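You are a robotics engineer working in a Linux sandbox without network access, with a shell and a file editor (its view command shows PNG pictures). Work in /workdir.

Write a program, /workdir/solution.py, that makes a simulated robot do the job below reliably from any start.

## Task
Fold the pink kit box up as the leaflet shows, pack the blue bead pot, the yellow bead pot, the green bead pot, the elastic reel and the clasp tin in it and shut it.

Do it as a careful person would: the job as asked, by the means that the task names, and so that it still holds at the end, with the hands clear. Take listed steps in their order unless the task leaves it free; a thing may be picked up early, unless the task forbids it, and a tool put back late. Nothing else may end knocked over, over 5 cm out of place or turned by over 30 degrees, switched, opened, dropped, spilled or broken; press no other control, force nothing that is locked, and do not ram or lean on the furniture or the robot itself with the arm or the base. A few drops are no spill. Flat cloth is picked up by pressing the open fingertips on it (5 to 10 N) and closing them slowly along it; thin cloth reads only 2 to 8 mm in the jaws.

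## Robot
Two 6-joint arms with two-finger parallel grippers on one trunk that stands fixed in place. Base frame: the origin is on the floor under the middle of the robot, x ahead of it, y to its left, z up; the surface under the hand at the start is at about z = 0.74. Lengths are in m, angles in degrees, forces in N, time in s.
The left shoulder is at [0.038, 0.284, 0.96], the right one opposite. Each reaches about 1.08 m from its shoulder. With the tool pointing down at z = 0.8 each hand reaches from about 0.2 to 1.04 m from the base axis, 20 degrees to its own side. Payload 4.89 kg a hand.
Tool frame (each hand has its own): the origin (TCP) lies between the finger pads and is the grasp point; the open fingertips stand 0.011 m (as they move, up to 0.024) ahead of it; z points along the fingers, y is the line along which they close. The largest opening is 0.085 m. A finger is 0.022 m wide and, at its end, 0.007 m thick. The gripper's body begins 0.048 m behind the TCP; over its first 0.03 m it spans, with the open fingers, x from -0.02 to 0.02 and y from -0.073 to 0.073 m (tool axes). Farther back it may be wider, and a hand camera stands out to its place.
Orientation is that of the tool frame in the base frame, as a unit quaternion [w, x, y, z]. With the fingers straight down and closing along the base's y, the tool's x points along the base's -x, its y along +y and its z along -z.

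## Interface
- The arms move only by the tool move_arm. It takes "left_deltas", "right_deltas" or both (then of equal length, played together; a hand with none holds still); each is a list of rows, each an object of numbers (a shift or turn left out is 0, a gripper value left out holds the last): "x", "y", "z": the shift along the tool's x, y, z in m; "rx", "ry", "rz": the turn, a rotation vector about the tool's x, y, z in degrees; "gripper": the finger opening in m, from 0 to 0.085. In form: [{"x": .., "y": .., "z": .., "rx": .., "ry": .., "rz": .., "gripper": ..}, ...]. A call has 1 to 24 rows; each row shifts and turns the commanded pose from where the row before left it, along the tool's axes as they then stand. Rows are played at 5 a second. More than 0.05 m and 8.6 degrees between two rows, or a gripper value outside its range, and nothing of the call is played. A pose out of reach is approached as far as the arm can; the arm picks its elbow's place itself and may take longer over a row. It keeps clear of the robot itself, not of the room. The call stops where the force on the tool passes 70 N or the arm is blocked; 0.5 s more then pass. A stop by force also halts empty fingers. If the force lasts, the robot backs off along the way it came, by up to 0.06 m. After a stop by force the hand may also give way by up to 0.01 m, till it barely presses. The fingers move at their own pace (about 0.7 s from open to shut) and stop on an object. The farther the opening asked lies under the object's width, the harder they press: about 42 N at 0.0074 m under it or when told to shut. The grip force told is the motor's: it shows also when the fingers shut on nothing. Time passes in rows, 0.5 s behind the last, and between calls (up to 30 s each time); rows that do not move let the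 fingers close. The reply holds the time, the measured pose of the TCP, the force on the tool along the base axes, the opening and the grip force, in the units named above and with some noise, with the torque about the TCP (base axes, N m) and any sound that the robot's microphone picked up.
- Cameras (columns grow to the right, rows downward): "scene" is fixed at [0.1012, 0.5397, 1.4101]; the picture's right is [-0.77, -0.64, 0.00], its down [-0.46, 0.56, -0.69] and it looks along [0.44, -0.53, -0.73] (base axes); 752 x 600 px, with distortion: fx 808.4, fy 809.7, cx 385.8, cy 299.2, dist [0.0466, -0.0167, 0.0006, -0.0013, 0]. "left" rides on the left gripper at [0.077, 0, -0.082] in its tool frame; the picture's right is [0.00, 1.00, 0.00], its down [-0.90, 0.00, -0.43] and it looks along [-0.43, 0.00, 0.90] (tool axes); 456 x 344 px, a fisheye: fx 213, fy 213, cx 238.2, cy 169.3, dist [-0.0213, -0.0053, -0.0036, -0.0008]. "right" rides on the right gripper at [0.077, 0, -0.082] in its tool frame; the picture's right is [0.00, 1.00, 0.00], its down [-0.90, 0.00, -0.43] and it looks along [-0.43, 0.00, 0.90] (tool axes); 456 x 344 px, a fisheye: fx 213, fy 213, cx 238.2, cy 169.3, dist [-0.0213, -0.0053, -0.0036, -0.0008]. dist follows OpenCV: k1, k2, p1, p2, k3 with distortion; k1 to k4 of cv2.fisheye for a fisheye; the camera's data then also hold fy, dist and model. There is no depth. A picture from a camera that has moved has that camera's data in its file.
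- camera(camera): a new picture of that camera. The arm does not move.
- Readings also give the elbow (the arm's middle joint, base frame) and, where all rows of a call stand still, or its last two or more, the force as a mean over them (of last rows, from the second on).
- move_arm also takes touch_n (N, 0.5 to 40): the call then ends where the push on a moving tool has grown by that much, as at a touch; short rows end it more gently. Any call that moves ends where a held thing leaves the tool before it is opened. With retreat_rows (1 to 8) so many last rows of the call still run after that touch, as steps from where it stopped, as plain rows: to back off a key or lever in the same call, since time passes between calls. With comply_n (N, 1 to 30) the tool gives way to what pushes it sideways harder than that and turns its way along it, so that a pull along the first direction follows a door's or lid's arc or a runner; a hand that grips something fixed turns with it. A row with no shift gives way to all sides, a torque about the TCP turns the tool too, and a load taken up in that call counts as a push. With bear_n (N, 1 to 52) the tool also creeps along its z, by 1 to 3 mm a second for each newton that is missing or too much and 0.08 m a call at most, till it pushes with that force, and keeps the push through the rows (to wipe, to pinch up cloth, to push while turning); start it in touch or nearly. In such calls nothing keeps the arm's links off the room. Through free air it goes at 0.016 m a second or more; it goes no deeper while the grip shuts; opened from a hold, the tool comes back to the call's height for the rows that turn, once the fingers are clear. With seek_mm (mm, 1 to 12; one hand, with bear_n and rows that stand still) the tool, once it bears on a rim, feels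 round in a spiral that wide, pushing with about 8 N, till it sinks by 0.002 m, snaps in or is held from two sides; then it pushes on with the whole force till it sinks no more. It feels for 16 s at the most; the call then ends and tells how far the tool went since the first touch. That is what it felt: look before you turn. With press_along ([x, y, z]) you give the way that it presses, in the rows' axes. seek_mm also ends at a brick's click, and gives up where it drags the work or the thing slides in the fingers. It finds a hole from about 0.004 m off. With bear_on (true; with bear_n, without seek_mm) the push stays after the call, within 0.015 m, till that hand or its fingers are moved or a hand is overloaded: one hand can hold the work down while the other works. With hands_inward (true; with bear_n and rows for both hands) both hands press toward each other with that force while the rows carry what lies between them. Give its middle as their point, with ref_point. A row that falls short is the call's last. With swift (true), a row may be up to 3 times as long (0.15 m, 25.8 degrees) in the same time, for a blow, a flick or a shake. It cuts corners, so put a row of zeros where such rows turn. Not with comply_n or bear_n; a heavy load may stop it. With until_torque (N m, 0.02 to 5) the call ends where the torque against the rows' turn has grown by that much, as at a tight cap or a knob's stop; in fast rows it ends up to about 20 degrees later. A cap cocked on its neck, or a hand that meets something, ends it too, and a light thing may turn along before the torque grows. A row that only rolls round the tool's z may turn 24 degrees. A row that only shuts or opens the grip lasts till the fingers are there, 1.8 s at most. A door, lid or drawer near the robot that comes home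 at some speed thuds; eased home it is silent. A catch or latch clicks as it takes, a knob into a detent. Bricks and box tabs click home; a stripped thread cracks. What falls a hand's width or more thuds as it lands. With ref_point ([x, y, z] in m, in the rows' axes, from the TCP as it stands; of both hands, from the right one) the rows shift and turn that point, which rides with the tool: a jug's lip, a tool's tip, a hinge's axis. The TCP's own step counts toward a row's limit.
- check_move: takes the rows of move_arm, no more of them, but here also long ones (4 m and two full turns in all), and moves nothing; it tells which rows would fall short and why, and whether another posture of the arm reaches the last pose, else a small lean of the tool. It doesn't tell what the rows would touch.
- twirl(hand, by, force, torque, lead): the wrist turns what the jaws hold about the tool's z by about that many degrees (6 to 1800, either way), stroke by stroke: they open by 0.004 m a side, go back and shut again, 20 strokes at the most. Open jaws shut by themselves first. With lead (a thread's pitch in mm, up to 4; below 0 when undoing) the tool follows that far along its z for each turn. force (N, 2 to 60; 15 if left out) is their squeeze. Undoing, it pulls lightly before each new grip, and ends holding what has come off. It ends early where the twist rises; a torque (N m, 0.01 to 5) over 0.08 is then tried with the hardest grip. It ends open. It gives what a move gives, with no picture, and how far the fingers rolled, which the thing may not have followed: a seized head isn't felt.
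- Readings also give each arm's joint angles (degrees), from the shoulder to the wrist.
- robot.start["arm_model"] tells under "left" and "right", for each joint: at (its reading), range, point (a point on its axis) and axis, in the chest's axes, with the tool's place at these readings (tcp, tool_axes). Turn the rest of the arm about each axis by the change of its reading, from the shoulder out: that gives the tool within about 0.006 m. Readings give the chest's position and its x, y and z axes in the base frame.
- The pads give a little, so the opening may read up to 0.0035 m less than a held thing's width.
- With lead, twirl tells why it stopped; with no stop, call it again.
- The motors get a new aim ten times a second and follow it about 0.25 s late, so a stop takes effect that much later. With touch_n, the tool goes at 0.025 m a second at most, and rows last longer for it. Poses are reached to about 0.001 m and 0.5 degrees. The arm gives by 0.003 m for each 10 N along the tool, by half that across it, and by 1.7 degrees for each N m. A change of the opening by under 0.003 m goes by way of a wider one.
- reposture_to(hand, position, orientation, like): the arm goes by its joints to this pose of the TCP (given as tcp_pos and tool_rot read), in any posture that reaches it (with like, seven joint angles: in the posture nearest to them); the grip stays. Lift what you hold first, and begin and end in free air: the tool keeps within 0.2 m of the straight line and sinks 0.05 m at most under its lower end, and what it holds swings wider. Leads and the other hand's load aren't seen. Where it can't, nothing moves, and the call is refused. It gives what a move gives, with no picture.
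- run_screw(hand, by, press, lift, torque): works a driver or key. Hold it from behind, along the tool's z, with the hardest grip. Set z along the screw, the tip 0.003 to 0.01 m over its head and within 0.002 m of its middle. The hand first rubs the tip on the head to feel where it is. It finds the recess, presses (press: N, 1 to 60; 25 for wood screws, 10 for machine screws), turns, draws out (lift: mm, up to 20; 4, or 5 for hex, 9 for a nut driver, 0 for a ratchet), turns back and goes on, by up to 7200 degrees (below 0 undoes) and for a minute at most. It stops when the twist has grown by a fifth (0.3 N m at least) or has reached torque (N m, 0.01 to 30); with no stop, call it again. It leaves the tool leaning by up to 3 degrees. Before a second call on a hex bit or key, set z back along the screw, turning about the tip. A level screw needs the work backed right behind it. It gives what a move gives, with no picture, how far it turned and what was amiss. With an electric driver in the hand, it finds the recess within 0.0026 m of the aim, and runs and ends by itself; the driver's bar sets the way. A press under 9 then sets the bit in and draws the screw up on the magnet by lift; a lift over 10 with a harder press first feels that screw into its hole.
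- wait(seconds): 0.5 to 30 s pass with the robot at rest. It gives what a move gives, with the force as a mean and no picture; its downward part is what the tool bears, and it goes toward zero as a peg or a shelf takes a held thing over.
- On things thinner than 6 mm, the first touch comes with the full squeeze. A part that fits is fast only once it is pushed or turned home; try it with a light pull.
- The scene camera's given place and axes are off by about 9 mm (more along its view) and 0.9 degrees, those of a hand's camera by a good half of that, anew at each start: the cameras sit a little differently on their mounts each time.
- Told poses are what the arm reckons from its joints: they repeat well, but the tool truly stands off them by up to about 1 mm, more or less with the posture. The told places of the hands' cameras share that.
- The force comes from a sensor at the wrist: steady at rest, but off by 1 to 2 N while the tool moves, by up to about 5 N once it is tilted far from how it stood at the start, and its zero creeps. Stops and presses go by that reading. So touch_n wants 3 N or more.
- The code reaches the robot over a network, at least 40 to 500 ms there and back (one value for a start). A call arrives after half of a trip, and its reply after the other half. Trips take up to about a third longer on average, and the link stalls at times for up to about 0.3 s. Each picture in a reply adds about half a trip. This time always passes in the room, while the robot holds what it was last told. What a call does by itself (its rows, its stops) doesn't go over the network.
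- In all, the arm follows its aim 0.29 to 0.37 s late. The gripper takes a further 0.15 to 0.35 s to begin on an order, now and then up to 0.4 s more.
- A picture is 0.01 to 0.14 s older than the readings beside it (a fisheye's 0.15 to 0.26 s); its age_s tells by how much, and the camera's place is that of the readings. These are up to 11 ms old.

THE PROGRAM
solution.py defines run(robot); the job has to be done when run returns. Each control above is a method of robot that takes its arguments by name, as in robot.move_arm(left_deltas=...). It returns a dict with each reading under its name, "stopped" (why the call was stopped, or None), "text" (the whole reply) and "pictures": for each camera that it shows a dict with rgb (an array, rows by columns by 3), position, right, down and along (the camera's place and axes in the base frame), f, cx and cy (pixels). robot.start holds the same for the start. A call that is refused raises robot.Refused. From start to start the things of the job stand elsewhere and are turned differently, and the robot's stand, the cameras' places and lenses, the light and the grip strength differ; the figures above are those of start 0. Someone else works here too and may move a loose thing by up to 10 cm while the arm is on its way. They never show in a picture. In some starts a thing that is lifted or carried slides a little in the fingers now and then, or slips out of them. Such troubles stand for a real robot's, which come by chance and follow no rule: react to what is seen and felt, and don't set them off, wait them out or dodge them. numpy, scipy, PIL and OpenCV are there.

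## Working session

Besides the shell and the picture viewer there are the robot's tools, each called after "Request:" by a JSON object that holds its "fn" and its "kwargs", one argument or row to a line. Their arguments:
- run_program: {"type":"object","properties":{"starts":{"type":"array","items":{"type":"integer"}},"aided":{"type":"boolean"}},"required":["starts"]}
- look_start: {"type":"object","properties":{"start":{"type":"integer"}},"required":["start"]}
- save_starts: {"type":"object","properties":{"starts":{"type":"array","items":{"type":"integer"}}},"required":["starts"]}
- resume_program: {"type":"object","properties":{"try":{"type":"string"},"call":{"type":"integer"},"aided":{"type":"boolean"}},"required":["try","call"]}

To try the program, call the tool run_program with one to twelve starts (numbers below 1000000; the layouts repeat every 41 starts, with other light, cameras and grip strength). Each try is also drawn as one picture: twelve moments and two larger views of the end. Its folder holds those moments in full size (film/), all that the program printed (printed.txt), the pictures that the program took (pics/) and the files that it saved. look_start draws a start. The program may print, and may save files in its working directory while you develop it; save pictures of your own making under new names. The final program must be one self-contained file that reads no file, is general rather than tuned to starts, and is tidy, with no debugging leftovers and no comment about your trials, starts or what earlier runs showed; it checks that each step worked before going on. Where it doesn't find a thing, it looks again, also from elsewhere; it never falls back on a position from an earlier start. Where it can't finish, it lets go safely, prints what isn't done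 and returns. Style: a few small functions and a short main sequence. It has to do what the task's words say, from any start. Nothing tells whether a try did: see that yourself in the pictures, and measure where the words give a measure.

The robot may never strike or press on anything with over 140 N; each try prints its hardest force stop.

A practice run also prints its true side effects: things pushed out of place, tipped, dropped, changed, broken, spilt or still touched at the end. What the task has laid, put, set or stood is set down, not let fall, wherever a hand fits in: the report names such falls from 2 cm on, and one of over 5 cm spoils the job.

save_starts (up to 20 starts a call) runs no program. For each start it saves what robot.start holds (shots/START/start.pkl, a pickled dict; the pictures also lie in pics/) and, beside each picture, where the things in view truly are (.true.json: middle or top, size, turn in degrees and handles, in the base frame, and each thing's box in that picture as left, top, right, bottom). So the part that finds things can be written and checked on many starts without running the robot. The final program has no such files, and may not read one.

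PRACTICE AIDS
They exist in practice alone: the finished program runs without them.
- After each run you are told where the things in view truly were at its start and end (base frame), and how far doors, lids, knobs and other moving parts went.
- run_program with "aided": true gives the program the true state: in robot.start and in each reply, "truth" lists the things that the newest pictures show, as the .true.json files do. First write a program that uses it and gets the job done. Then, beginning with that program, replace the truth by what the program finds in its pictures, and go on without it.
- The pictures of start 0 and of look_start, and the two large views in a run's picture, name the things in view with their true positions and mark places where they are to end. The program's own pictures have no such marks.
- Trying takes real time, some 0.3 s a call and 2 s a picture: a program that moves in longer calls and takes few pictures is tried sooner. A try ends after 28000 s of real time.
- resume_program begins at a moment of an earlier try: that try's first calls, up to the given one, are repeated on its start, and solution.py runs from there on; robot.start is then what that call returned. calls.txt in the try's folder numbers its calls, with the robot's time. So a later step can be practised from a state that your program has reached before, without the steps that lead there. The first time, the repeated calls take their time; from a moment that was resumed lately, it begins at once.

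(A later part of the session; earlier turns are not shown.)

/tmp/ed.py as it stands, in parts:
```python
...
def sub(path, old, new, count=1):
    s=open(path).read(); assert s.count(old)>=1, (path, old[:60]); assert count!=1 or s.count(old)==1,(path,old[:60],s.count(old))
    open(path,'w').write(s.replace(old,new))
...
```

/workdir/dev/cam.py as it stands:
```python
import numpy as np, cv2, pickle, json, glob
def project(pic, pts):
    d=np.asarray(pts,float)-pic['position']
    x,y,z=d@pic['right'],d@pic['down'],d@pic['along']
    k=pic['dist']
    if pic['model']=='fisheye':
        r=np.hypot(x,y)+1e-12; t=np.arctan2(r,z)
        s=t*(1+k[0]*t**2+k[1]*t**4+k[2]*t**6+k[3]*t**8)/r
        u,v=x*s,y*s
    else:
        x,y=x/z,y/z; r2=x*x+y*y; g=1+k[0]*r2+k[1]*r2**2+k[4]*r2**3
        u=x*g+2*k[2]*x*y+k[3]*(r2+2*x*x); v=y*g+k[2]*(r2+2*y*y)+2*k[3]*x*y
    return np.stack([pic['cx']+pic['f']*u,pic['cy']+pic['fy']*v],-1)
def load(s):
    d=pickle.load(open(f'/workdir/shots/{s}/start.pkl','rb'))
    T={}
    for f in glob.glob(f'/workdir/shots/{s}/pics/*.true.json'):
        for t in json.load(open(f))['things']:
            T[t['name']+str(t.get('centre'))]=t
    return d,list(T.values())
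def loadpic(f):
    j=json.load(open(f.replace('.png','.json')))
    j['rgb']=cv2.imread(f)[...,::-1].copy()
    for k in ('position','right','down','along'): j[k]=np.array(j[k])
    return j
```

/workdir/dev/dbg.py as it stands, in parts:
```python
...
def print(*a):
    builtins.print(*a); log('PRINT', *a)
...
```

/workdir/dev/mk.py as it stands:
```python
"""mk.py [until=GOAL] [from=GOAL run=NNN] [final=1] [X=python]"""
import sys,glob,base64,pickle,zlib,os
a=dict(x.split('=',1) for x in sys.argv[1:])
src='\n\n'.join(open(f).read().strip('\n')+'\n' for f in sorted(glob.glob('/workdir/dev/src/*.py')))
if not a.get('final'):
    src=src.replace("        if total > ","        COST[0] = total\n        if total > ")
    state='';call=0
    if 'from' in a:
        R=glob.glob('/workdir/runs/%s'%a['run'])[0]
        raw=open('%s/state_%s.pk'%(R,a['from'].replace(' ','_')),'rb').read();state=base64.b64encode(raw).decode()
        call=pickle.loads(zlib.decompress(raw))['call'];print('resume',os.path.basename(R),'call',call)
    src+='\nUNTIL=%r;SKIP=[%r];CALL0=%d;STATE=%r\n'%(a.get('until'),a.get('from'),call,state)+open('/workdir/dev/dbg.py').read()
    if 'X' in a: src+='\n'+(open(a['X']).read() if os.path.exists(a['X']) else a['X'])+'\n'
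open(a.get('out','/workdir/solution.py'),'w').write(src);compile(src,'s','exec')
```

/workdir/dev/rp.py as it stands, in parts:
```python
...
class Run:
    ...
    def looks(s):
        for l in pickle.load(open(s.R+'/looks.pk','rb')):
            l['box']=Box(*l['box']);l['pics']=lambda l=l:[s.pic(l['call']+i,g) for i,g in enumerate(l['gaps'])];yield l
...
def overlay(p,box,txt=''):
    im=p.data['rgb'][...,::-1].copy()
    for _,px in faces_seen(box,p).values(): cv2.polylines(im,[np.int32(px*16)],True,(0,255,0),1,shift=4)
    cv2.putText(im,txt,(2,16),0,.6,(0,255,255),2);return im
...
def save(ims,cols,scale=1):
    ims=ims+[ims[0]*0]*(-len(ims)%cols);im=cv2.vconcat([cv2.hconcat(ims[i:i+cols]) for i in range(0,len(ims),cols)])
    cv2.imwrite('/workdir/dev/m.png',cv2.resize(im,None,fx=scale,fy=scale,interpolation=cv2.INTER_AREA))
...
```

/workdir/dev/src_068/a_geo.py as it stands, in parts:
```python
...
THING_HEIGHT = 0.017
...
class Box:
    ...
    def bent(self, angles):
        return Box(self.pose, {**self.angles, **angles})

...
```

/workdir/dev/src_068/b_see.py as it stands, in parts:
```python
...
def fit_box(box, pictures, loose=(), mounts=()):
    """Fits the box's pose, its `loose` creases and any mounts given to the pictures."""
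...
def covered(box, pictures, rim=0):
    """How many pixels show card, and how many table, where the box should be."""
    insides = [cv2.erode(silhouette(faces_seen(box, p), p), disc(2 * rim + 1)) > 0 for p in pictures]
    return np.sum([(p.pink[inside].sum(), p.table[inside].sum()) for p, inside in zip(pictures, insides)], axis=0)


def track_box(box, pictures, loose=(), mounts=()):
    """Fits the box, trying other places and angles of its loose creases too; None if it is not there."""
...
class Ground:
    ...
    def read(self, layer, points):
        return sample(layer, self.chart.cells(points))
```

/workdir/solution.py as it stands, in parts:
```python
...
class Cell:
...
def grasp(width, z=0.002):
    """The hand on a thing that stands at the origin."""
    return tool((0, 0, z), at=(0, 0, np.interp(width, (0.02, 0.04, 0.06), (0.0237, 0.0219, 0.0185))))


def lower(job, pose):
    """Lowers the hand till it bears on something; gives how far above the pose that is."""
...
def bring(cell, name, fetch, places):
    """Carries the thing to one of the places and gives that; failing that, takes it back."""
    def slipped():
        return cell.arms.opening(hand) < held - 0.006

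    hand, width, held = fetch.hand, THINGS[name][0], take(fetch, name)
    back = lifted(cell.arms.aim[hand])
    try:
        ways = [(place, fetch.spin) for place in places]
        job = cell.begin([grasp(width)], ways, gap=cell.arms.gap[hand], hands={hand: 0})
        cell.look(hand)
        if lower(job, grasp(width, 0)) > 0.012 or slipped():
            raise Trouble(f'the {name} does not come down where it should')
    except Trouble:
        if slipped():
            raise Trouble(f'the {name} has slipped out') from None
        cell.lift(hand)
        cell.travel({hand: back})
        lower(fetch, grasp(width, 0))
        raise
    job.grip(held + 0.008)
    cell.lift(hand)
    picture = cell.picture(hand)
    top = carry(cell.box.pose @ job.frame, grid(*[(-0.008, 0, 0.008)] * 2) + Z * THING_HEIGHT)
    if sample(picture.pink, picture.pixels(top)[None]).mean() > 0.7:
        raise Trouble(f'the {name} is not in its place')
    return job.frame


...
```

```bash
cd /workdir && cat > /tmp/t.py <<'E'
exec(open('/workdir/dev/rp.py').read())
r=Run('068_start85')
for l in r.looks():
    if 143<=l['call']<=147:
        print({k:v for k,v in l.items() if k not in('box','pics')})
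        ps=l['pics']();b=l['box']
        f=fit_box(b,ps,['left wing']);print(f.angles['left wing'])
        for a in range(60,151,10): print(a,covered(f.bent({'left wing':a}),ps))
        t=track_box(b,ps,['left wing'])
        save([overlay(p,f) for p in ps]+[overlay(p,t) for p in ps],2,1.5)
        break
E
python3 /tmp/t.py
```

```text
{'call': 145, 'hands': ('left', 'right'), 'loose': ['left wing'], 'gaps': [0.0, 0.0], 'things': {'clasp tin': array([[ 1. , -0.1,  0. ,  0.6],
       [ 0.1,  1. ,  0. , -0.2],
       [ 0. ,  0. ,  1. ,  0.7],
       [ 0. ,  0. ,  0. ,  1. ]]), 'green bead pot': array([[ 0.2, -1. ,  0. ,  0.7],
       [ 1. ,  0.2,  0. , -0. ],
       [ 0. ,  0. ,  1. ,  0.7],
       [ 0. ,  0. ,  0. ,  1. ]]), 'yellow bead pot': array([[-1. , -0. ,  0. ,  0.8],
       [ 0. , -1. ,  0. ,  0. ],
       [ 0. ,  0. ,  1. ,  0.7],
       [ 0. ,  0. ,  0. ,  1. ]]), 'blue bead pot': array([[-1. , -0.2,  0. ,  0.8],
       [ 0.2, -1. ,  0. ,  0.2],
       [ 0. ,  0. ,  1. ,  0.7],
       [ 0. ,  0. ,  0. ,  1. ]]), 'elastic reel': array([[ 0. , -1. ,  0. ,  0.9],
       [ 1. ,  0. ,  0. ,  0.1],
       [ 0. ,  0. ,  1. ,  0.7],
       [ 0. ,  0. ,  0. ,  1. ]])}, 'packed': {}, 'truth': {'pink kit box': {'name': 'pink kit box', 'centre': [0.581, 0.045, 0.742], 'size': [0.153, 0.163, 0.003], 'yaw': 125.0, 'tilt': 0, 'foot_top_z': [0.74, 0.743], 'n': 146}, 'bead pot': {'name': 'bead pot', 'centre': [0.743, -0.047, 0.748], 'size': [0.037, 0.037, 0.017], 'yaw': -90.0, 'tilt': 0, 'foot_top_z': [0.74, 0.757], 'n': 146}, 'inside': {'name': 'pink kit box inside', 'top': [0.579, 0.044, 0.743], 'size': [0.126, 0.126], 'yaw': 125.0, 'n': 146}, 'elastic reel': {'name': 'elastic reel', 'centre': [0.878, 0.07, 0.748], 'size': [0.044, 0.044, 0.017], 'yaw': 51.0, 'tilt': 0, 'foot_top_z':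 [0.74, 0.757], 'n': 146}, 'clasp tin': {'name': 'clasp tin', 'centre': [0.607, -0.23, 0.748], 'size': [0.051, 0.035, 0.017], 'yaw': -85.0, 'tilt': 0, 'foot_top_z': [0.74, 0.757], 'n': 146}, 'left wing': {'name': 'pink kit box left lid wing', 'centre': [0.449, -0.135, 0.761], 'handles': [[0.439, -0.141, 0.775]], 'moves': 'turns', 'axis': [-0.82, -0.57, 0.0], 'pivot': [0.451, -0.133, 0.741], 'now': 91.1, 'shut_open': [90.0, 0.0], 'n': 146}, 'left back ear': {'name': 'pink kit box left back ear', 'centre': [0.543, -0.04, 0.767], 'handles': [[0.53, -0.023, 0.757]], 'moves': 'turns', 'axis': [0.0, 0.0, -1.0], 'pivot': [0.561, -0.062, 0.767], 'now': 87.3, 'shut_open': [90.0, 0.0], 'n': 146}, 'lid': {'name': 'pink kit box lid', 'centre': [0.41, -0.074, 0.741], 'moves': 'turns', 'axis': [-0.57, 0.82, 0.0], 'pivot': [0.473, -0.03, 0.741], 'now': 0.1, 'shut_open': [90.0, 0.0], 'n': 146}, 'back wall': {'name': 'pink kit box back wall', 'centre': [0.493, -0.016, 0.742], 'moves': 'turns', 'axis': [-0.57, 0.82, 0.0], 'pivot': [0.514, -0.002, 0.742], 'now': -0.2, 'shut_open': [90.0, 0.0], 'n': 146}, 'left side': {'name': 'pink kit box left side', 'centre': [0.625, -0.017, 0.767], 'moves': 'turns', 'axis': [-0.82, -0.57, 0.0], 'pivot': [0.625, -0.017, 0.742], 'now': 89.8, 'shut_open': [90.0, 0.0], 'n': 146}, 'right side': {'name': 'pink kit box right side', 'centre': [0.537, 0.108, 0.767], 'moves': 'turns', 'axis': [0.82, 0.57, 0.0], 'pivot': [0.537, 0.108, 0.742], 'now': 89.8, 'shut_open': [90.0, 0.0], 'n': 146}, 'right back ear': {'name': 'pink kit box right back ear', 'centre': [0.488, 0.04, 0.767], 'handles': [[0.5, 0.022, 0.762]], 'moves': 'turns', 'axis': [0.0, 0.0, 1.0], 'pivot': [0.473, 0.063, 0.767], 'now': 88.1, 'shut_open': [90.0, 0.0], 'n': 146}, 'right wing': {'name': 'pink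 kit box right lid wing', 'centre': [0.366, -0.017, 0.761], 'handles': [[0.357, -0.024, 0.775]], 'moves': 'turns', 'axis': [0.82, 0.57, 0.0], 'pivot': [0.369, -0.015, 0.741], 'now': 90.1, 'shut_open': [90.0, 0.0], 'n': 146}, 'flap': {'name': 'pink kit box lid flap', 'centre': [0.331, -0.13, 0.741], 'handles': [[0.32, -0.138, 0.741]], 'moves': 'turns', 'axis': [-0.57, 0.82, 0.0], 'pivot': [0.348, -0.118, 0.741], 'now': -0.0, 'shut_open': [90.0, 0.0], 'n': 146}}, 'items': [{'name': 'bead pot', 'centre': [0.834, 0.155, 0.748], 'size': [0.037, 0.037, 0.017], 'yaw': -18.0, 'tilt': 0, 'foot_top_z': [0.74, 0.757]}, {'name': 'bead pot', 'centre': [0.817, 0.038, 0.748], 'size': [0.037, 0.037, 0.017], 'yaw': -127.0, 'tilt': 0, 'foot_top_z': [0.74, 0.757]}, {'name': 'bead pot', 'centre': [0.743, -0.047, 0.748], 'size': [0.037, 0.037, 0.017], 'yaw': -90.0, 'tilt': 0, 'foot_top_z': [0.74, 0.757]}, {'name': 'elastic reel', 'centre': [0.878, 0.07, 0.748], 'size': [0.044, 0.044, 0.017], 'yaw': 51.0, 'tilt': 0, 'foot_top_z': [0.74, 0.757]}, {'name': 'clasp tin', 'centre': [0.607, -0.23, 0.748], 'size': [0.051, 0.035, 0.017], 'yaw': -85.0, 'tilt': 0, 'foot_top_z': [0.74, 0.757]}, {'name': 'bead pot', 'centre': [0.834, 0.155, 0.748], 'size': [0.037, 0.037, 0.017], 'yaw': -18.0, 'tilt': 0, 'foot_top_z': [0.74, 0.757]}, {'name': 'bead pot', 'centre': [0.817, 0.038, 0.748], 'size': [0.037, 0.037, 0.017], 'yaw': -127.0, 'tilt': 0, 'foot_top_z': [0.74, 0.757]}, {'name': 'bead pot', 'centre': [0.743, -0.047, 0.748], 'size': [0.037, 0.037, 0.017], 'yaw': -90.0, 'tilt': 0, 'foot_top_z': [0.74, 0.757]}, {'name': 'elastic reel', 'centre': [0.878, 0.07, 0.748], 'size': [0.044, 0.044, 0.017], 'yaw': 51.0, 'tilt': 0, 'foot_top_z': [0.74, 0.757]}, {'name': 'clasp tin', 'centre': [0.607, -0.23, 0.748], 'size':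 [0.051, 0.035, 0.017], 'yaw': -85.0, 'tilt': 0, 'foot_top_z': [0.74, 0.757]}]}
119.82231857254449
60 [52812   114]
70 [52936   103]
80 [52943    99]
90 [52959    62]
100 [52912    58]
110 [52659    53]
120 [52342    53]
130 [52023    53]
140 [51930    53]
150 [51930    53]
```

View /workdir/dev/m.png

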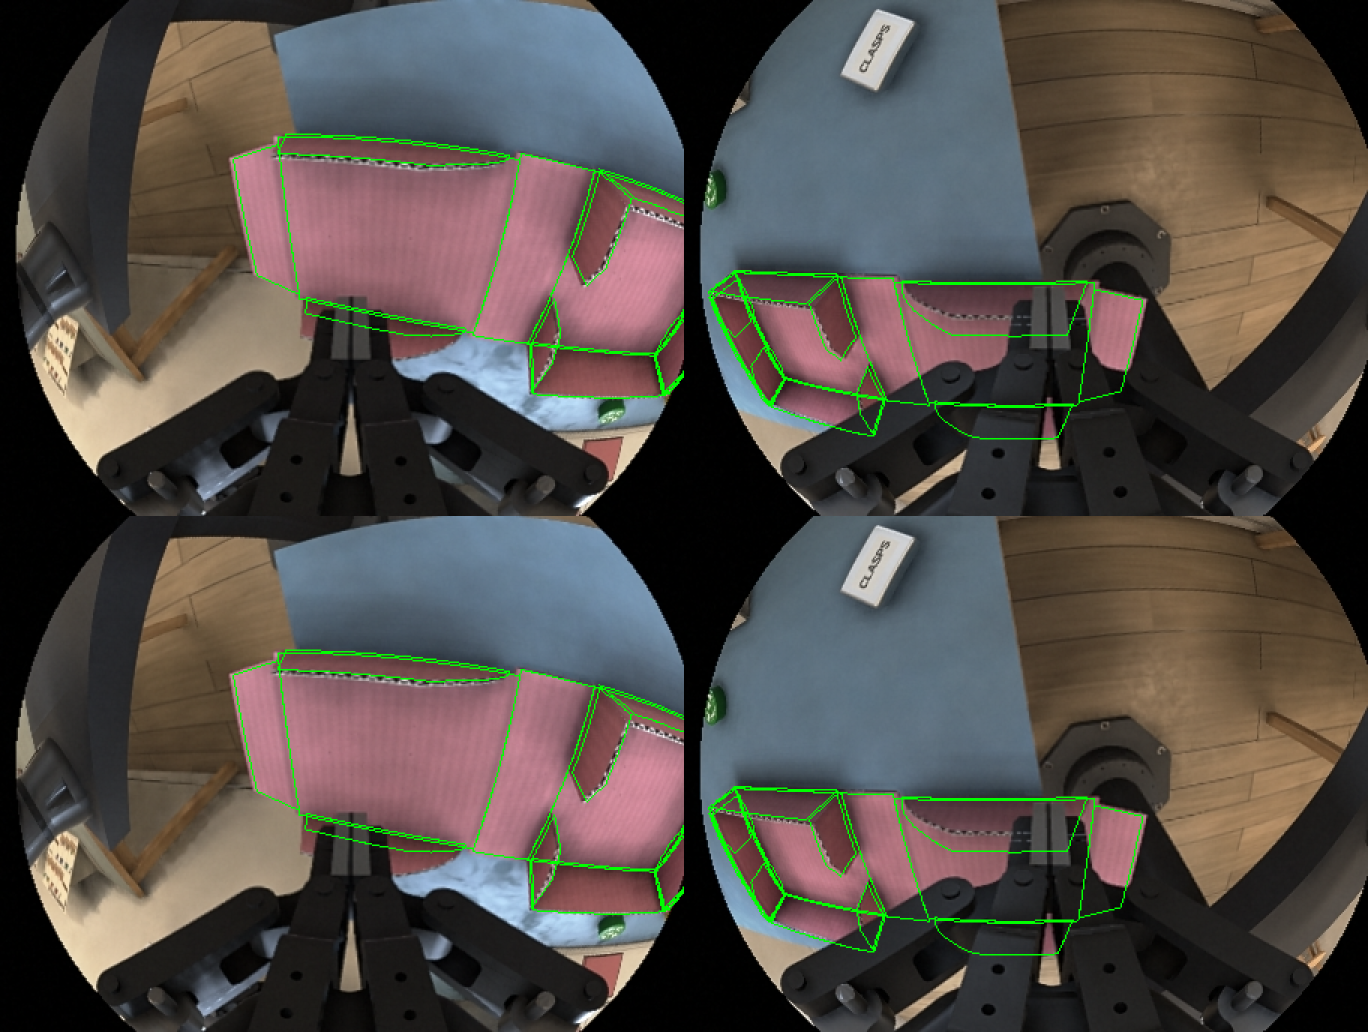

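```bash
cd /workdir && python3 - <<'E'
exec(open('/tmp/ed.py').read())
sub(E,"if lower(job, grasp(width, 0)) > 0.012 or slipped():","if lower(job, grasp(width, 0)) > THING_HEIGHT - 0.002 or slipped():")
E
python3 dev/mk.py final=1 && python3 - <<'E'
import ast,re,collections
s=open('/workdir/solution.py').read();t=ast.parse(s)
words=collections.Counter(re.findall(r'[A-Za-z_]\w*',s))
for n in ast.walk(t):
    if isinstance(n,(ast.FunctionDef,ast.ClassDef)) and words[n.name]<2: print('unused def',n.name)
    if isinstance(n,(ast.Import,ast.ImportFrom)):
        for a in n.names:
            if words[(a.asname or a.name)]<2: print('unused import',a.name)
    if isinstance(n,ast.FunctionDef):
        loads={x.id for x in ast.walk(n) if isinstance(x,ast.Name) and isinstance(x.ctx,ast.Load)}
        st={x.id for x in ast.walk(n) if isinstance(x,ast.Name) and isinstance(x.ctx,ast.Store)}|{a.arg for a in n.args.args}
        u=st-loads-{'_','self'}
        if u: print(n.name,u)
        if n.end_lineno-n.lineno>30: print('long',n.name,n.end_lineno-n.lineno)
for n in t.body:
    if isinstance(n,ast.Assign):
        for x in ast.walk(n.targets[0]):
            if isinstance(x,ast.Name) and words[x.id]<2: print('unused const',x.id)
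print(len(s.splitlines()))
E
cat dev/src/a_geo.py
```

```text
long spot_things 34
1375
"""Fold the pink kit box, pack the five things in it and shut it.

Poses are 4 x 4 matrices.  The box frame lies on the table under the middle of
the box's floor, with y toward the lid and z up.  One hand holds the card down
while the other folds; which hand does what is planned anew for each fold.
"""
from itertools import product

import cv2
import numpy as np
from scipy import ndimage
from scipy.optimize import least_squares
from scipy.spatial import cKDTree
from scipy.spatial.distance import cdist
from scipy.spatial.transform import Rotation

X, Y, Z = np.eye(3)
TABLE = 0.74        # height of the table top
CARD = 0.0026       # thickness of the card
TIP = 0.0235        # how far the shut fingertips stand ahead of the TCP
HOVER = 0.1         # height at which the fingertips pass over the walls
HANDS = {'left': 1, 'right': -1}
SIDES = {'right': 1, 'left': -1}

# For each thing: its width between the jaws and its width across them.
THINGS = {
    'blue bead pot': (0.037, 0.037),
    'yellow bead pot': (0.037, 0.037),
    'green bead pot': (0.037, 0.037),
    'elastic reel': (0.044, 0.044),
    'clasp tin': (0.051, 0.035),
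}
THING_HEIGHT = 0.017


class Trouble(Exception):
    """A step did not go as it should."""


# ---------------------------------------------------------------- geometry

def sin(degrees):
    return np.sin(np.radians(degrees))


def cos(degrees):
    return np.cos(np.radians(degrees))


def norm(vectors):
    return np.linalg.norm(vectors, axis=-1)


def unit(vectors):
    return vectors / (norm(vectors)[..., None] + 1e-12)


def shift(x=0.0, y=0.0, z=0.0):
    pose = np.eye(4)
    pose[:3, 3] = x, y, z
    return pose


def turn(axis, degrees, about=(0, 0, 0)):
    pose = np.eye(4)
    pose[:3, :3] = cv2.Rodrigues(np.radians(degrees) * np.asarray(axis, float))[0]
    pose[:3, 3] = about - pose[:3, :3] @ about
    return pose


def carry(pose, points):
    return np.asarray(points) @ pose[:3, :3].T + pose[:3, 3]


def grid(xs, ys):
    return np.array([(x, y, 0.0) for x, y in product(xs, ys)])


def tool(point, yaw=0, lean=(0, 0), at=(0, 0, TIP)):
    """A tool that points down with its own point `at` on `point`.

    Its x axis points to `yaw`; its wrist leans toward x and y by `lean`.
    """
    return (shift(*point) @ turn((-lean[1], lean[0], 0), 1) @ turn(Z, yaw)
            @ turn(X, 180) @ shift(*-np.asarray(at)))


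# ---------------------------------------------------------------- the box

class Panel:
    """A flat piece of the blank; its crease's frame has x pointing across it."""

    def __init__(self, parent, hinge, heading, corners):
        self.parent = parent
        self.crease = shift(*hinge) @ turn(Z, heading)
        corners = np.array([(x, y, CARD / 2) for x, y in corners])
        if cv2.contourArea(np.float32(corners[:, :2]), oriented=True) < 0:
            corners = corners[::-1]
        sides = [np.linspace(a, b, int(norm(b - a) / 0.008) + 1, endpoint=False)
                 for a, b in zip(corners, np.roll(corners, -1, axis=0))]
        self.outline = np.vstack(sides)
        self.reach = carry(np.linalg.inv(self.crease), corners)[:, 0].max()

    def folded(self, angle):
        return turn(-self.crease[:3, 1], angle, self.crease[:3, 3] + Z * CARD / 2)


def cut_blank():
    def whole(*half):
        return list(half) + [(-x, y) for x, y in half[::-1]]

    panels = {
        'floor': Panel(None, (0, 0), 0, whole((.0765, -.0815), (.0765, .0818))),
        'front wall': Panel('floor', (0, -.0815), -90, whole((.078, -.1315), (.078, -.0815))),
        'wall top': Panel('front wall', (0, -.1315), -90, whole((.074, -.1384), (.074, -.1315))),
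        'inner wall': Panel('wall top', (0, -.1384), -90, whole(
            (.023, -.1865), (.028, -.1895), (.057, -.1895), (.061, -.1865), (.071, -.1865),
            (.074, -.1384))),
        'back wall': Panel('floor', (0, .0818), 90, whole((.076, .0818), (.076, .1319))),
        'lid': Panel('back wall', (0, .1319), 90, whole((.072, .1319), (.072, .2846))),
        'flap': Panel('lid', (0, .2846), 90, whole((.0665, .2846), (.055, .326))),
    }
    side = np.array([(.0765, -.078), (.1267, -.078), (.1267, .078), (.0765, .078)])
    ear = np.array([(.0803, .078), (.1245, .078), (.1245, .117), (.114, .1365), (.0803, .1365)])
    wing = np.array([(.072, .139), (.08, .14), (.087, .144), (.097, .154), (.1055, .167),
                     (.1135, .183), (.1135, .261), (.072, .279)])
    for name, sx in SIDES.items():
        panels[f'{name} side'] = Panel('floor', (sx * .0765, 0), 90 - 90 * sx, side * (sx, 1))
        panels[f'{name} wing'] = Panel('lid', (sx * .072, .222), 90 - 90 * sx, wing * (sx, 1))
        for end, sy in (('front', -1), ('back', 1)):
            panels[f'{name} {end} ear'] = Panel(f'{name} side', (sx * .1, sy * .078), 90 * sy,
                                                ear * (sx, sy))
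    return panels


PANELS = cut_blank()


class Box:
    """Where the box is and how far each of its creases is bent."""

    def __init__(self, pose, angles=()):
        self.pose = pose
        self.angles = {**dict.fromkeys(PANELS, 0.0), **dict(angles)}

    def bent(self, angles):
        return Box(self.pose, {**self.angles, **angles})

    def frames(self):
        frames = {}
        for name, panel in PANELS.items():
            frames[name] = frames.get(panel.parent, self.pose) @ panel.folded(self.angles[name])
        return frames

    def outlines(self):
        return {name: carry(frame, PANELS[name].outline) for name, frame in self.frames().items()}

    def raised(self, without=()):
        """Points on all card that stands up from the table."""
        points = np.vstack([line.mean(0) + share * (line - line.mean(0))
                            for name, line in self.outlines().items() if name not in without
                            for share in (1, 0.65, 0.3)])
        return points[points[:, 2] > TABLE + 0.012]
```

```bash
cd /workdir && cp -r dev/src dev/src_069 && cp solution.py dev/final_069.py
```

```text
(no output)
```

Request:
{"fn": "run_program", "kwargs": {
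  "starts": [40,101,106,111,116,119,124,130,133,138,150,155]
}}

```text
start 40: the program ran to its end; ended at 731 s after 305 calls; force stops 0; side effects: none; picture: runs/069_start40/film.png
truly, at the start (base frame, m): pink kit box middle [0.329, -0.018, 0.741], turned 179.0 degrees; bead pot middle [0.568, 0.009, 0.748], turned 100.0 degrees; pink kit box inside top [0.329, -0.02, 0.743], turned 179.0 degrees; bead pot middle [0.523, 0.141, 0.748], turned -68.0 degrees; bead pot middle [0.562, 0.233, 0.748], turned -25.0 degrees; elastic reel middle [0.533, -0.111, 0.748], turned -174.0 degrees; clasp tin middle [0.527, -0.238, 0.748], turned 26.0 degrees; orange t-shirt middle [0.437, 0.424, 0.77], its own corners (two of the hem, then the upper outer ends) [[0.455, 0.416, 0.745], [0.421, 0.475, 0.745], [0.399, 0.511, 0.749], [0.503, 0.351, 0.745]], the middle of its top edge [0.437, 0.539, 0.745], 24% lying open; leaflet middle [0.727, 0.04, 0.873], turned -94.0 degrees; grey basket middle [0.43, 0.44, 0.76], turned -90.0 degrees; pink kit box left front ear middle [0.432, 0.087, 0.741], turned to -0.0 degrees (shut 90.0, open 0.0); pink kit box left lid wing middle [0.417, -0.231, 0.741], turned to 0.0 degrees (shut 90.0, open 0.0); pink kit box inner wall middle [0.332, 0.145, 0.741], turned to 0.0 degrees (shut 90.0, open 0.0); pink kit box wall top middle [0.331, 0.117, 0.741], turned to -0.0 degrees (shut 90.0, open 0.0); pink kit box left back ear middle [0.429, -0.126, 0.741], turned to 0.0 degrees (shut 90.0, open 0.0); pink kit box front wall middle [0.331, 0.088, 0.741], turned to -0.0 degrees (shut 90.0, open 0.0)
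truly, at the end (base frame, m): pink kit box inside top [0.376, 0.06, 0.743], turned -177.0 degrees; orange t-shirt middle [0.437, 0.424, 0.77], its own corners (two of the hem, then the upper outer ends) [[0.455, 0.416, 0.745], [0.421, 0.475, 0.745], [0.399, 0.511, 0.749], [0.503, 0.351, 0.745]], the middle of its top edge [0.437, 0.539, 0.745], 24% lying open; grey basket middle [0.43, 0.44, 0.76], turned -90.0 degrees; pink kit box wall top middle [0.373, 0.14, 0.792], turned to 82.0 degrees (shut 90.0, open 0.0); pink kit box front wall middle [0.372, 0.144, 0.767], turned to 89.5 degrees (shut 90.0, open 0.0); pink kit box inner wall middle [0.373, 0.137, 0.768], turned to 97.1 degrees (shut 90.0, open 0.0); pink kit box lid flap middle [0.373, 0.132, 0.771], turned to 87.0 degrees (shut 90.0, open 0.0)
truly, parts that move: pink kit box left front ear turns from 90 (shut) to 0 (open) degrees: -0 at the start, -33.7 to 169.1 on the way, 89.6 at the end; pink kit box left lid wing turns from 90 (shut) to 0 (open) degrees: 0 at the start, 0 to 151 on the way, 90.2 at the end; pink kit box inner wall turns from 90 (shut) to 0 (open) degrees: 0 at the start, 0 to 100.2 on the way, 97.1 at the end; pink kit box wall top turns from 90 (shut) to 0 (open) degrees: -0 at the start, -0 to 97.4 on the way, 82 at the end; pink kit box left back ear turns from 90 (shut) to 0 (open) degrees: 0 at the start, -33.7 to 167.8 on the way, 89.4 at the end; pink kit box front wall turns from 90 (shut) to 0 (open) degrees: -0 at the start, -0.2 to 90.5 on the way, 89.5 at the end; pink kit box lid turns from 90 (shut) to 0 (open) degrees: 0 at the start, -1.3 to 92.7 on the way, 92.7 at the end; pink kit box lid flap turns from 90 (shut) to 0 (open) degrees: -0 at the start, -0 to 142.3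 on the way, 87 at the end
The box is packed and shut.

start 101: the program ran to its end; ended at 683 s after 281 calls; force stops 0; side effects: none; picture: runs/069_start101/film.png
truly, at the start (base frame, m): pink kit box middle [0.397, 0.041, 0.741], turned -158.0 degrees; bead pot middle [0.466, 0.312, 0.748], turned -108.0 degrees; pink kit box inside top [0.398, 0.039, 0.743], turned -158.0 degrees; bead pot middle [0.584, 0.278, 0.748], turned 134.0 degrees; bead pot middle [0.624, 0.127, 0.748], turned -90.0 degrees; elastic reel middle [0.624, 0.02, 0.748], turned 174.0 degrees; clasp tin middle [0.632, -0.064, 0.748], turned -146.0 degrees; pink kit box left lid wing middle [0.562, -0.12, 0.741], turned to 0.0 degrees (shut 90.0, open 0.0); pink kit box lid middle [0.476, -0.152, 0.741], turned to 0.0 degrees (shut 90.0, open 0.0); pink kit box left back ear middle [0.531, -0.019, 0.741], turned to 0.0 degrees (shut 90.0, open 0.0); pink kit box back wall middle [0.438, -0.058, 0.741], turned to -0.0 degrees (shut 90.0, open 0.0); pink kit box lid flap middle [0.513, -0.242, 0.741], turned to -0.0 degrees (shut 90.0, open 0.0); pink kit box right lid wing middle [0.393, -0.19, 0.741], turned to 0.0 degrees (shut 90.0, open 0.0); pink kit box left side middle [0.491, 0.079, 0.741], turned to -0.0 degrees (shut 90.0, open 0.0); pink kit box right back ear middle [0.344, -0.096, 0.741], turned to 0.0 degrees (shut 90.0, open 0.0); orange t-shirt middle [0.487, 0.524, 0.77], its own corners (two of the hem, then the upper outer ends) [[0.505, 0.516, 0.745], [0.471, 0.575, 0.745], [0.449, 0.611, 0.749], [0.553, 0.451, 0.745]], the middle of its top edge [0.487, 0.639, 0.745], 24% lying open
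truly, at the end (base frame, m): pink kit box middle [0.419, 0.011, 0.741], turned -154.0 degrees; orange t-shirt middle [0.487, 0.524, 0.77], its own corners (two of the hem, then the upper outer ends) [[0.505, 0.516, 0.745], [0.471, 0.575, 0.745], [0.449, 0.611, 0.749], [0.553, 0.451, 0.745]], the middle of its top edge [0.487, 0.639, 0.745], 24% lying open; grey basket middle [0.48, 0.54, 0.76], turned -90.0 degrees; pink kit box wall top middle [0.385, 0.082, 0.792], turned to 81.3 degrees (shut 90.0, open 0.0); pink kit box front wall middle [0.384, 0.085, 0.767], turned to 89.5 degrees (shut 90.0, open 0.0)
truly, parts that move: pink kit box left lid wing turns from 90 (shut) to 0 (open) degrees: 0 at the start, 0 to 150.6 on the way, 90 at the end; pink kit box lid turns from 90 (shut) to 0 (open) degrees: 0 at the start, -1.1 to 92.2 on the way, 92.2 at the end; pink kit box left back ear turns from 90 (shut) to 0 (open) degrees: 0 at the start, -38 to 166.5 on the way, 89.4 at the end; pink kit box back wall turns from 90 (shut) to 0 (open) degrees: -0 at the start, -0.1 to 37.7 on the way, 37.7 at the end; pink kit box lid flap turns from 90 (shut) to 0 (open) degrees: -0 at the start, -0 to 147.4 on the way, 87.5 at the end; pink kit box right lid wing turns from 90 (shut) to 0 (open) degrees: 0 at the start, 0 to 151.5 on the way, 90.5 at the end; pink kit box left side turns from 90 (shut) to 0 (open) degrees: -0 at the start, -0 to 149.1 on the way, 89.7 at the end; pink kit box right back ear turns from 90 (shut) to 0 (open) degrees: 0 at the start, -36.9 to 169.8 on the way, 88.6 at the end
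The box is packed and shut.

start 106: the program ran to its end; ended at 938 s after 343 calls; force stops 0; side effects: none; picture: runs/069_start106/film.png
truly, at the start (base frame, m): pink kit box middle [0.723, 0.017, 0.741], turned 142.0 degrees; bead pot middle [0.955, 0.126, 0.748], turned -141.0 degrees; pink kit box inside top [0.722, 0.016, 0.743], turned 142.0 degrees; bead pot middle [0.96, -0.017, 0.748], turned 66.0 degrees; bead pot middle [0.878, -0.056, 0.748], turned -97.0 degrees; elastic reel middle [0.836, -0.129, 0.748], turned -118.0 degrees; clasp tin middle [0.786, -0.219, 0.748], turned -24.0 degrees; pink kit box lid flap middle [0.534, -0.223, 0.741], turned to -0.0 degrees (shut 90.0, open 0.0); pink kit box left lid wing middle [0.663, -0.206, 0.741], turned to 0.0 degrees (shut 90.0, open 0.0); pink kit box lid middle [0.594, -0.147, 0.741], turned to 0.0 degrees (shut 90.0, open 0.0); pink kit box right lid wing middle [0.52, -0.093, 0.741], turned to 0.0 degrees (shut 90.0, open 0.0); pink kit box left back ear middle [0.737, -0.129, 0.741], turned to 0.0 degrees (shut 90.0, open 0.0); pink kit box back wall middle [0.657, -0.067, 0.741], turned to -0.0 degrees (shut 90.0, open 0.0); pink kit box right front ear middle [0.709, 0.164, 0.741], turned to -0.0 degrees (shut 90.0, open 0.0); pink kit box right back ear middle [0.577, -0.004, 0.741], turned to 0.0 degrees (shut 90.0, open 0.0); pink kit box right side middle [0.643, 0.08, 0.741], turned to -0.0 degrees (shut 90.0, open 0.0)
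truly, at the end (base frame, m): pink kit box middle [0.638, 0.031, 0.741], turned 144.0 degrees
truly, parts that move: pink kit box lid flap turns from 90 (shut) to 0 (open) degrees: -0 at the start, -0 to 144.7 on the way, 86.6 at the end; pink kit box left lid wing turns from 90 (shut) to 0 (open) degrees: 0 at the start, 0 to 154.8 on the way, 92.6 at the end; pink kit box lid turns from 90 (shut) to 0 (open) degrees: 0 at the start, -0.3 to 93.2 on the way, 93.2 at the end; pink kit box right lid wing turns from 90 (shut) to 0 (open) degrees: 0 at the start, 0 to 148.7 on the way, 88.8 at the end; pink kit box left back ear turns from 90 (shut) to 0 (open) degrees: 0 at the start, -27.9 to 168.4 on the way, 89.4 at the end; pink kit box back wall turns from 90 (shut) to 0 (open) degrees: -0 at the start, -0.1 to 36.5 on the way, 36.5 at the end; pink kit box right front ear turns from 90 (shut) to 0 (open) degrees: -0 at the start, -27.9 to 169.8 on the way, 89.6 at the end; pink kit box right back ear turns from 90 (shut) to 0 (open) degrees: 0 at the start, -27.9 to 169.1 on the way, 89.4 at the end
yellow bead pot packed: the fingers missed the yellow bead pot
yellow bead pot packed: the yellow bead pot does not come down where it should
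The box is packed and shut.

start 111: the program ran to its end; ended at 751 s after 315 calls; force stops 0; side effects: none; picture: runs/069_start111/film.png
truly, at the start (base frame, m): pink kit box middle [0.403, 0.142, 0.741], turned 178.0 degrees; bead pot middle [0.604, 0.242, 0.748], turned 17.0 degrees; pink kit box inside top [0.403, 0.14, 0.743], turned 178.0 degrees; bead pot middle [0.61, 0.144, 0.748], turned -95.0 degrees; bead pot middle [0.595, 0.067, 0.748], turned -96.0 degrees; elastic reel middle [0.599, -0.047, 0.748], turned -148.0 degrees; clasp tin middle [0.563, -0.18, 0.748], turned -118.0 degrees; pink kit box left lid wing middle [0.486, -0.073, 0.741], turned to 0.0 degrees (shut 90.0, open 0.0); pink kit box lid flap middle [0.391, -0.163, 0.741], turned to 0.0 degrees (shut 90.0, open 0.0); pink kit box left front ear middle [0.508, 0.245, 0.741], turned to -0.0 degrees (shut 90.0, open 0.0); pink kit box lid middle [0.395, -0.066, 0.741], turned to 0.0 degrees (shut 90.0, open 0.0); pink kit box left back ear middle [0.5, 0.032, 0.741], turned to 0.0 degrees (shut 90.0, open 0.0); orange t-shirt middle [0.487, 0.474, 0.77], its own corners (two of the hem, then the upper outer ends) [[0.505, 0.466, 0.745], [0.471, 0.525, 0.745], [0.449, 0.561, 0.749], [0.553, 0.401, 0.745]], the middle of its top edge [0.487, 0.589, 0.745], 24% lying open; pink kit box inner wall middle [0.409, 0.305, 0.741], turned to 0.0 degrees (shut 90.0, open 0.0); pink kit box wall top middle [0.408, 0.277, 0.741], turned to -0.0 degrees (shut 90.0, open 0.0); pink kit box front wall middle [0.407, 0.248, 0.741], turned to -0.0 degrees (shut 90.0, open 0.0)
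truly, at the end (base frame, m): pink kit box middle [0.403, 0.055, 0.741], turned 179.0 degrees; pink kit box inside top [0.403, 0.053, 0.743], turned 179.0 degrees; orange t-shirt middle [0.487, 0.474, 0.77], its own corners (two of the hem, then the upper outer ends) [[0.505, 0.466, 0.745], [0.471, 0.525, 0.745], [0.449, 0.561, 0.749], [0.553, 0.401, 0.745]], the middle of its top edge [0.487, 0.589, 0.745], 24% lying open; grey basket middle [0.48, 0.49, 0.76], turned -90.0 degrees; pink kit box wall top middle [0.404, 0.133, 0.792], turned to 82.8 degrees (shut 90.0, open 0.0); pink kit box front wall middle [0.404, 0.136, 0.767], turned to 89.5 degrees (shut 90.0, open 0.0); pink kit box inner wall middle [0.404, 0.129, 0.768], turned to 96.3 degrees (shut 90.0, open 0.0); pink kit box lid flap middle [0.404, 0.125, 0.769], turned to 86.5 degrees (shut 90.0, open 0.0)
truly, parts that move: pink kit box left lid wing turns from 90 (shut) to 0 (open) degrees: 0 at the start, 0 to 152.7 on the way, 91.3 at the end; pink kit box lid flap turns from 90 (shut) to 0 (open) degrees: 0 at the start, 0 to 142.9 on the way, 86.5 at the end; pink kit box left front ear turns from 90 (shut) to 0 (open) degrees: -0 at the start, -27.9 to 168.6 on the way, 89.6 at the end; pink kit box lid turns from 90 (shut) to 0 (open) degrees: 0 at the start, -0.1 to 93.3 on the way, 93.3 at the end; pink kit box left back ear turns from 90 (shut) to 0 (open) degrees: 0 at the start, -27.9 to 169.3 on the way, 89.4 at the end; pink kit box inner wall turns from 90 (shut) to 0 (open) degrees: 0 at the start, 0 to 100.2 on the way, 96.3 at the end; pink kit box wall top turns from 90 (shut) to 0 (open) degrees: -0 at the start, -0 to 97.3 on the way, 82.8 at the end; pink kit box front wall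 turns from 90 (shut) to 0 (open) degrees: -0 at the start, -0.2 to 90.5 on the way, 89.5 at the end
The box is packed and shut.

start 116: the program ran to its end; ended at 697 s after 308 calls; force stops 0; side effects: none; picture: runs/069_start116/film.png
truly, at the start (base frame, m): pink kit box middle [0.332, 0.122, 0.741], turned -174.0 degrees; bead pot middle [0.528, 0.241, 0.748], turned 73.0 degrees; pink kit box inside top [0.333, 0.12, 0.743], turned -174.0 degrees; bead pot middle [0.552, 0.317, 0.748], turned -148.0 degrees; bead pot middle [0.56, 0.131, 0.748], turned -50.0 degrees; elastic reel middle [0.567, -0.116, 0.748], turned -130.0 degrees; clasp tin middle [0.539, -0.029, 0.748], turned 101.0 degrees; pink kit box left front ear middle [0.422, 0.239, 0.741], turned to -0.0 degrees (shut 90.0, open 0.0); leaflet middle [0.744, 0.167, 0.873], turned -89.0 degrees; orange t-shirt middle [0.437, 0.524, 0.77], its own corners (two of the hem, then the upper outer ends) [[0.455, 0.516, 0.745], [0.421, 0.575, 0.745], [0.399, 0.611, 0.749], [0.503, 0.451, 0.745]], the middle of its top edge [0.437, 0.639, 0.745], 24% lying open; pink kit box left lid wing middle [0.446, -0.079, 0.741], turned to 0.0 degrees (shut 90.0, open 0.0); grey basket middle [0.43, 0.54, 0.76], turned -90.0 degrees; pink kit box left side middle [0.434, 0.132, 0.741], turned to -0.0 degrees (shut 90.0, open 0.0); pink kit box inner wall middle [0.315, 0.284, 0.741], turned to 0.0 degrees (shut 90.0, open 0.0); pink kit box wall top middle [0.318, 0.256, 0.741], turned to -0.0 degrees (shut 90.0, open 0.0); pink kit box left back ear middle [0.445, 0.027, 0.741], turned to 0.0 degrees (shut 90.0, open 0.0)
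truly, at the end (base frame, m): pink kit box inside top [0.399, 0.057, 0.743], turned 179.0 degrees; orange t-shirt middle [0.437, 0.524, 0.77], its own corners (two of the hem, then the upper outer ends) [[0.455, 0.516, 0.745], [0.421, 0.575, 0.745], [0.399, 0.611, 0.749], [0.503, 0.451, 0.745]], the middle of its top edge [0.437, 0.639, 0.745], 24% lying open; grey basket middle [0.43, 0.54, 0.76], turned -90.0 degrees; pink kit box wall top middle [0.401, 0.137, 0.792], turned to 82.3 degrees (shut 90.0, open 0.0); pink kit box front wall middle [0.401, 0.14, 0.767], turned to 89.5 degrees (shut 90.0, open 0.0); pink kit box inner wall middle [0.401, 0.133, 0.768], turned to 96.8 degrees (shut 90.0, open 0.0); pink kit box lid flap middle [0.401, 0.128, 0.771], turned to 87.2 degrees (shut 90.0, open 0.0)
truly, parts that move: pink kit box left front ear turns from 90 (shut) to 0 (open) degrees: -0 at the start, -27.9 to 167 on the way, 89.6 at the end; pink kit box left lid wing turns from 90 (shut) to 0 (open) degrees: 0 at the start, 0 to 151.6 on the way, 90.6 at the end; pink kit box left side turns from 90 (shut) to 0 (open) degrees: -0 at the start, -0 to 146.8 on the way, 89.7 at the end; pink kit box inner wall turns from 90 (shut) to 0 (open) degrees: 0 at the start, 0 to 100.1 on the way, 96.8 at the end; pink kit box wall top turns from 90 (shut) to 0 (open) degrees: -0 at the start, -0 to 96.5 on the way, 82.3 at the end; pink kit box left back ear turns from 90 (shut) to 0 (open) degrees: 0 at the start, -27.9 to 167.3 on the way, 89.4 at the end; pink kit box lid turns from 90 (shut) to 0 (open) degrees: 0 at the start, -1.6 to 92.5 on the way, 92.5 at the end; pink kit box lid flap turns from 90 (shut) to 0 (open) degrees: 0 at the start, 0 to 143.4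 on the way, 87.2 at the end
The box is packed and shut.

start 119: the program ran to its end; ended at 701 s after 297 calls; force stops 0; side effects: none; picture: runs/069_start119/film.png
truly, at the start (base frame, m): pink kit box middle [0.501, -0.122, 0.741], turned -11.0 degrees; bead pot middle [0.661, 0.161, 0.748], turned -144.0 degrees; pink kit box inside top [0.502, -0.12, 0.743], turned -11.0 degrees; bead pot middle [0.693, -0.056, 0.748], turned -82.0 degrees; bead pot middle [0.655, 0.009, 0.748], turned -157.0 degrees; elastic reel middle [0.612, 0.24, 0.748], turned 8.0 degrees; clasp tin middle [0.683, -0.16, 0.748], turned 101.0 degrees; pink kit box right front ear middle [0.581, -0.246, 0.741], turned to -0.0 degrees (shut 90.0, open 0.0); pink kit box lid flap middle [0.558, 0.178, 0.741], turned to 0.0 degrees (shut 90.0, open 0.0); pink kit box right side middle [0.601, -0.141, 0.741], turned to -0.0 degrees (shut 90.0, open 0.0); leaflet middle [0.84, -0.049, 0.873], turned -86.0 degrees; pink kit box right lid wing middle [0.63, 0.069, 0.741], turned to 0.0 degrees (shut 90.0, open 0.0); orange t-shirt middle [0.537, 0.424, 0.77], its own corners (two of the hem, then the upper outer ends) [[0.555, 0.416, 0.745], [0.521, 0.475, 0.745], [0.499, 0.511, 0.749], [0.603, 0.351, 0.745]], the middle of its top edge [0.537, 0.539, 0.745], 24% lying open; pink kit box lid middle [0.54, 0.083, 0.741], turned to 0.0 degrees (shut 90.0, open 0.0); pink kit box front wall middle [0.482, -0.227, 0.741], turned to -0.0 degrees (shut 90.0, open 0.0); pink kit box wall top middle [0.476, -0.255, 0.741], turned to -0.0 degrees (shut 90.0, open 0.0)
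truly, at the end (base frame, m): pink kit box middle [0.416, -0.191, 0.741], turned -1.0 degrees; pink kit box inside top [0.416, -0.19, 0.743], turned -1.0 degrees; pink kit box wall top middle [0.415, -0.27, 0.792], turned to 87.2 degrees (shut 90.0, open 0.0); orange t-shirt middle [0.537, 0.424, 0.77], its own corners (two of the hem, then the upper outer ends) [[0.555, 0.416, 0.745], [0.521, 0.475, 0.745], [0.499, 0.511, 0.749], [0.603, 0.351, 0.745]], the middle of its top edge [0.537, 0.539, 0.745], 24% lying open; pink kit box front wall middle [0.415, -0.273, 0.767], turned to 89.4 degrees (shut 90.0, open 0.0); pink kit box lid flap middle [0.415, -0.261, 0.77], turned to 86.7 degrees (shut 90.0, open 0.0); pink kit box inner wall middle [0.415, -0.266, 0.767], turned to 91.9 degrees (shut 90.0, open 0.0); grey basket middle [0.53, 0.44, 0.76], turned -90.0 degrees; pink kit box lid middle [0.416, -0.184, 0.791], turned to 93.0 degrees (shut 90.0, open 0.0); pink kit box left lid wing middle [0.344, -0.186, 0.772], turned to 89.8 degrees (shut 90.0, open 0.0); pink kit box left side middle [0.34, -0.19, 0.767], turned to 89.7 degrees (shut 90.0, open 0.0); pink kit box right lid wing middle [0.488, -0.188, 0.772], turned to 91.7 degrees (shut 90.0, open 0.0); pink kit box right side middle [0.493, -0.192, 0.767], turned to 89.7 degrees (shut 90.0, open 0.0); pink kit box back wall middle [0.417, -0.109, 0.767], turned to 87.5 degrees (shut 90.0, open 0.0)
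truly, parts that move: pink kit box right front ear turns from 90 (shut) to 0 (open) degrees: -0 at the start, -27.5 to 167.3 on the way, 89.6 at the end; pink kit box lid flap turns from 90 (shut) to 0 (open) degrees: 0 at the start, 0 to 143.5 on the way, 86.7 at the end; pink kit box right side turns from 90 (shut) to 0 (open) degrees: -0 at the start, -0 to 146 on the way, 89.7 at the end; pink kit box right lid wing turns from 90 (shut) to 0 (open) degrees: 0 at the start, 0 to 153.5 on the way, 91.7 at the end; pink kit box lid turns from 90 (shut) to 0 (open) degrees: 0 at the start, -0.2 to 93 on the way, 93 at the end; pink kit box front wall turns from 90 (shut) to 0 (open) degrees: -0 at the start, -0.1 to 90.5 on the way, 89.4 at the end; pink kit box wall top turns from 90 (shut) to 0 (open) degrees: -0 at the start, -0 to 97.5 on the way, 87.2 at the end; pink kit box inner wall turns from 90 (shut) to 0 (open) degrees: -0 at the start, -0 to 100.1 on the way, 91.9 at the end
The box is packed and shut.

start 124: the program ran to its end; ended at 699 s after 304 calls; force stops 0; side effects: none; picture: runs/069_start124/film.png
truly, at the start (base frame, m): pink kit box middle [0.341, 0.008, 0.741], turned -180.0 degrees; bead pot middle [0.466, 0.201, 0.748], turned -145.0 degrees; pink kit box inside top [0.341, 0.007, 0.743], turned -180.0 degrees; bead pot middle [0.553, 0.153, 0.748], turned -145.0 degrees; bead pot middle [0.556, -0.137, 0.748], turned 127.0 degrees; elastic reel middle [0.523, -0.021, 0.748], turned -111.0 degrees; clasp tin middle [0.534, -0.232, 0.748], turned -153.0 degrees; leaflet middle [0.714, -0.028, 0.873], turned -87.0 degrees; pink kit box left lid wing middle [0.433, -0.203, 0.741], turned to 0.0 degrees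 (shut 90.0, open 0.0); pink kit box left front ear middle [0.443, 0.116, 0.741], turned to -0.0 degrees (shut 90.0, open 0.0); pink kit box left back ear middle [0.443, -0.098, 0.741], turned to 0.0 degrees (shut 90.0, open 0.0); orange t-shirt middle [0.437, 0.424, 0.77], its own corners (two of the hem, then the upper outer ends) [[0.455, 0.416, 0.745], [0.421, 0.475, 0.745], [0.399, 0.511, 0.749], [0.503, 0.351, 0.745]], the middle of its top edge [0.437, 0.539, 0.745], 24% lying open; pink kit box lid middle [0.342, -0.2, 0.741], turned to 0.0 degrees (shut 90.0, open 0.0); pink kit box lid flap middle [0.342, -0.297, 0.741], turned to 0.0 degrees (shut 90.0, open 0.0); grey basket middle [0.43, 0.44, 0.76], turned -90.0 degrees; pink kit box back wall middle [0.342, -0.099, 0.741], turned to -0.0 degrees (shut 90.0, open 0.0)
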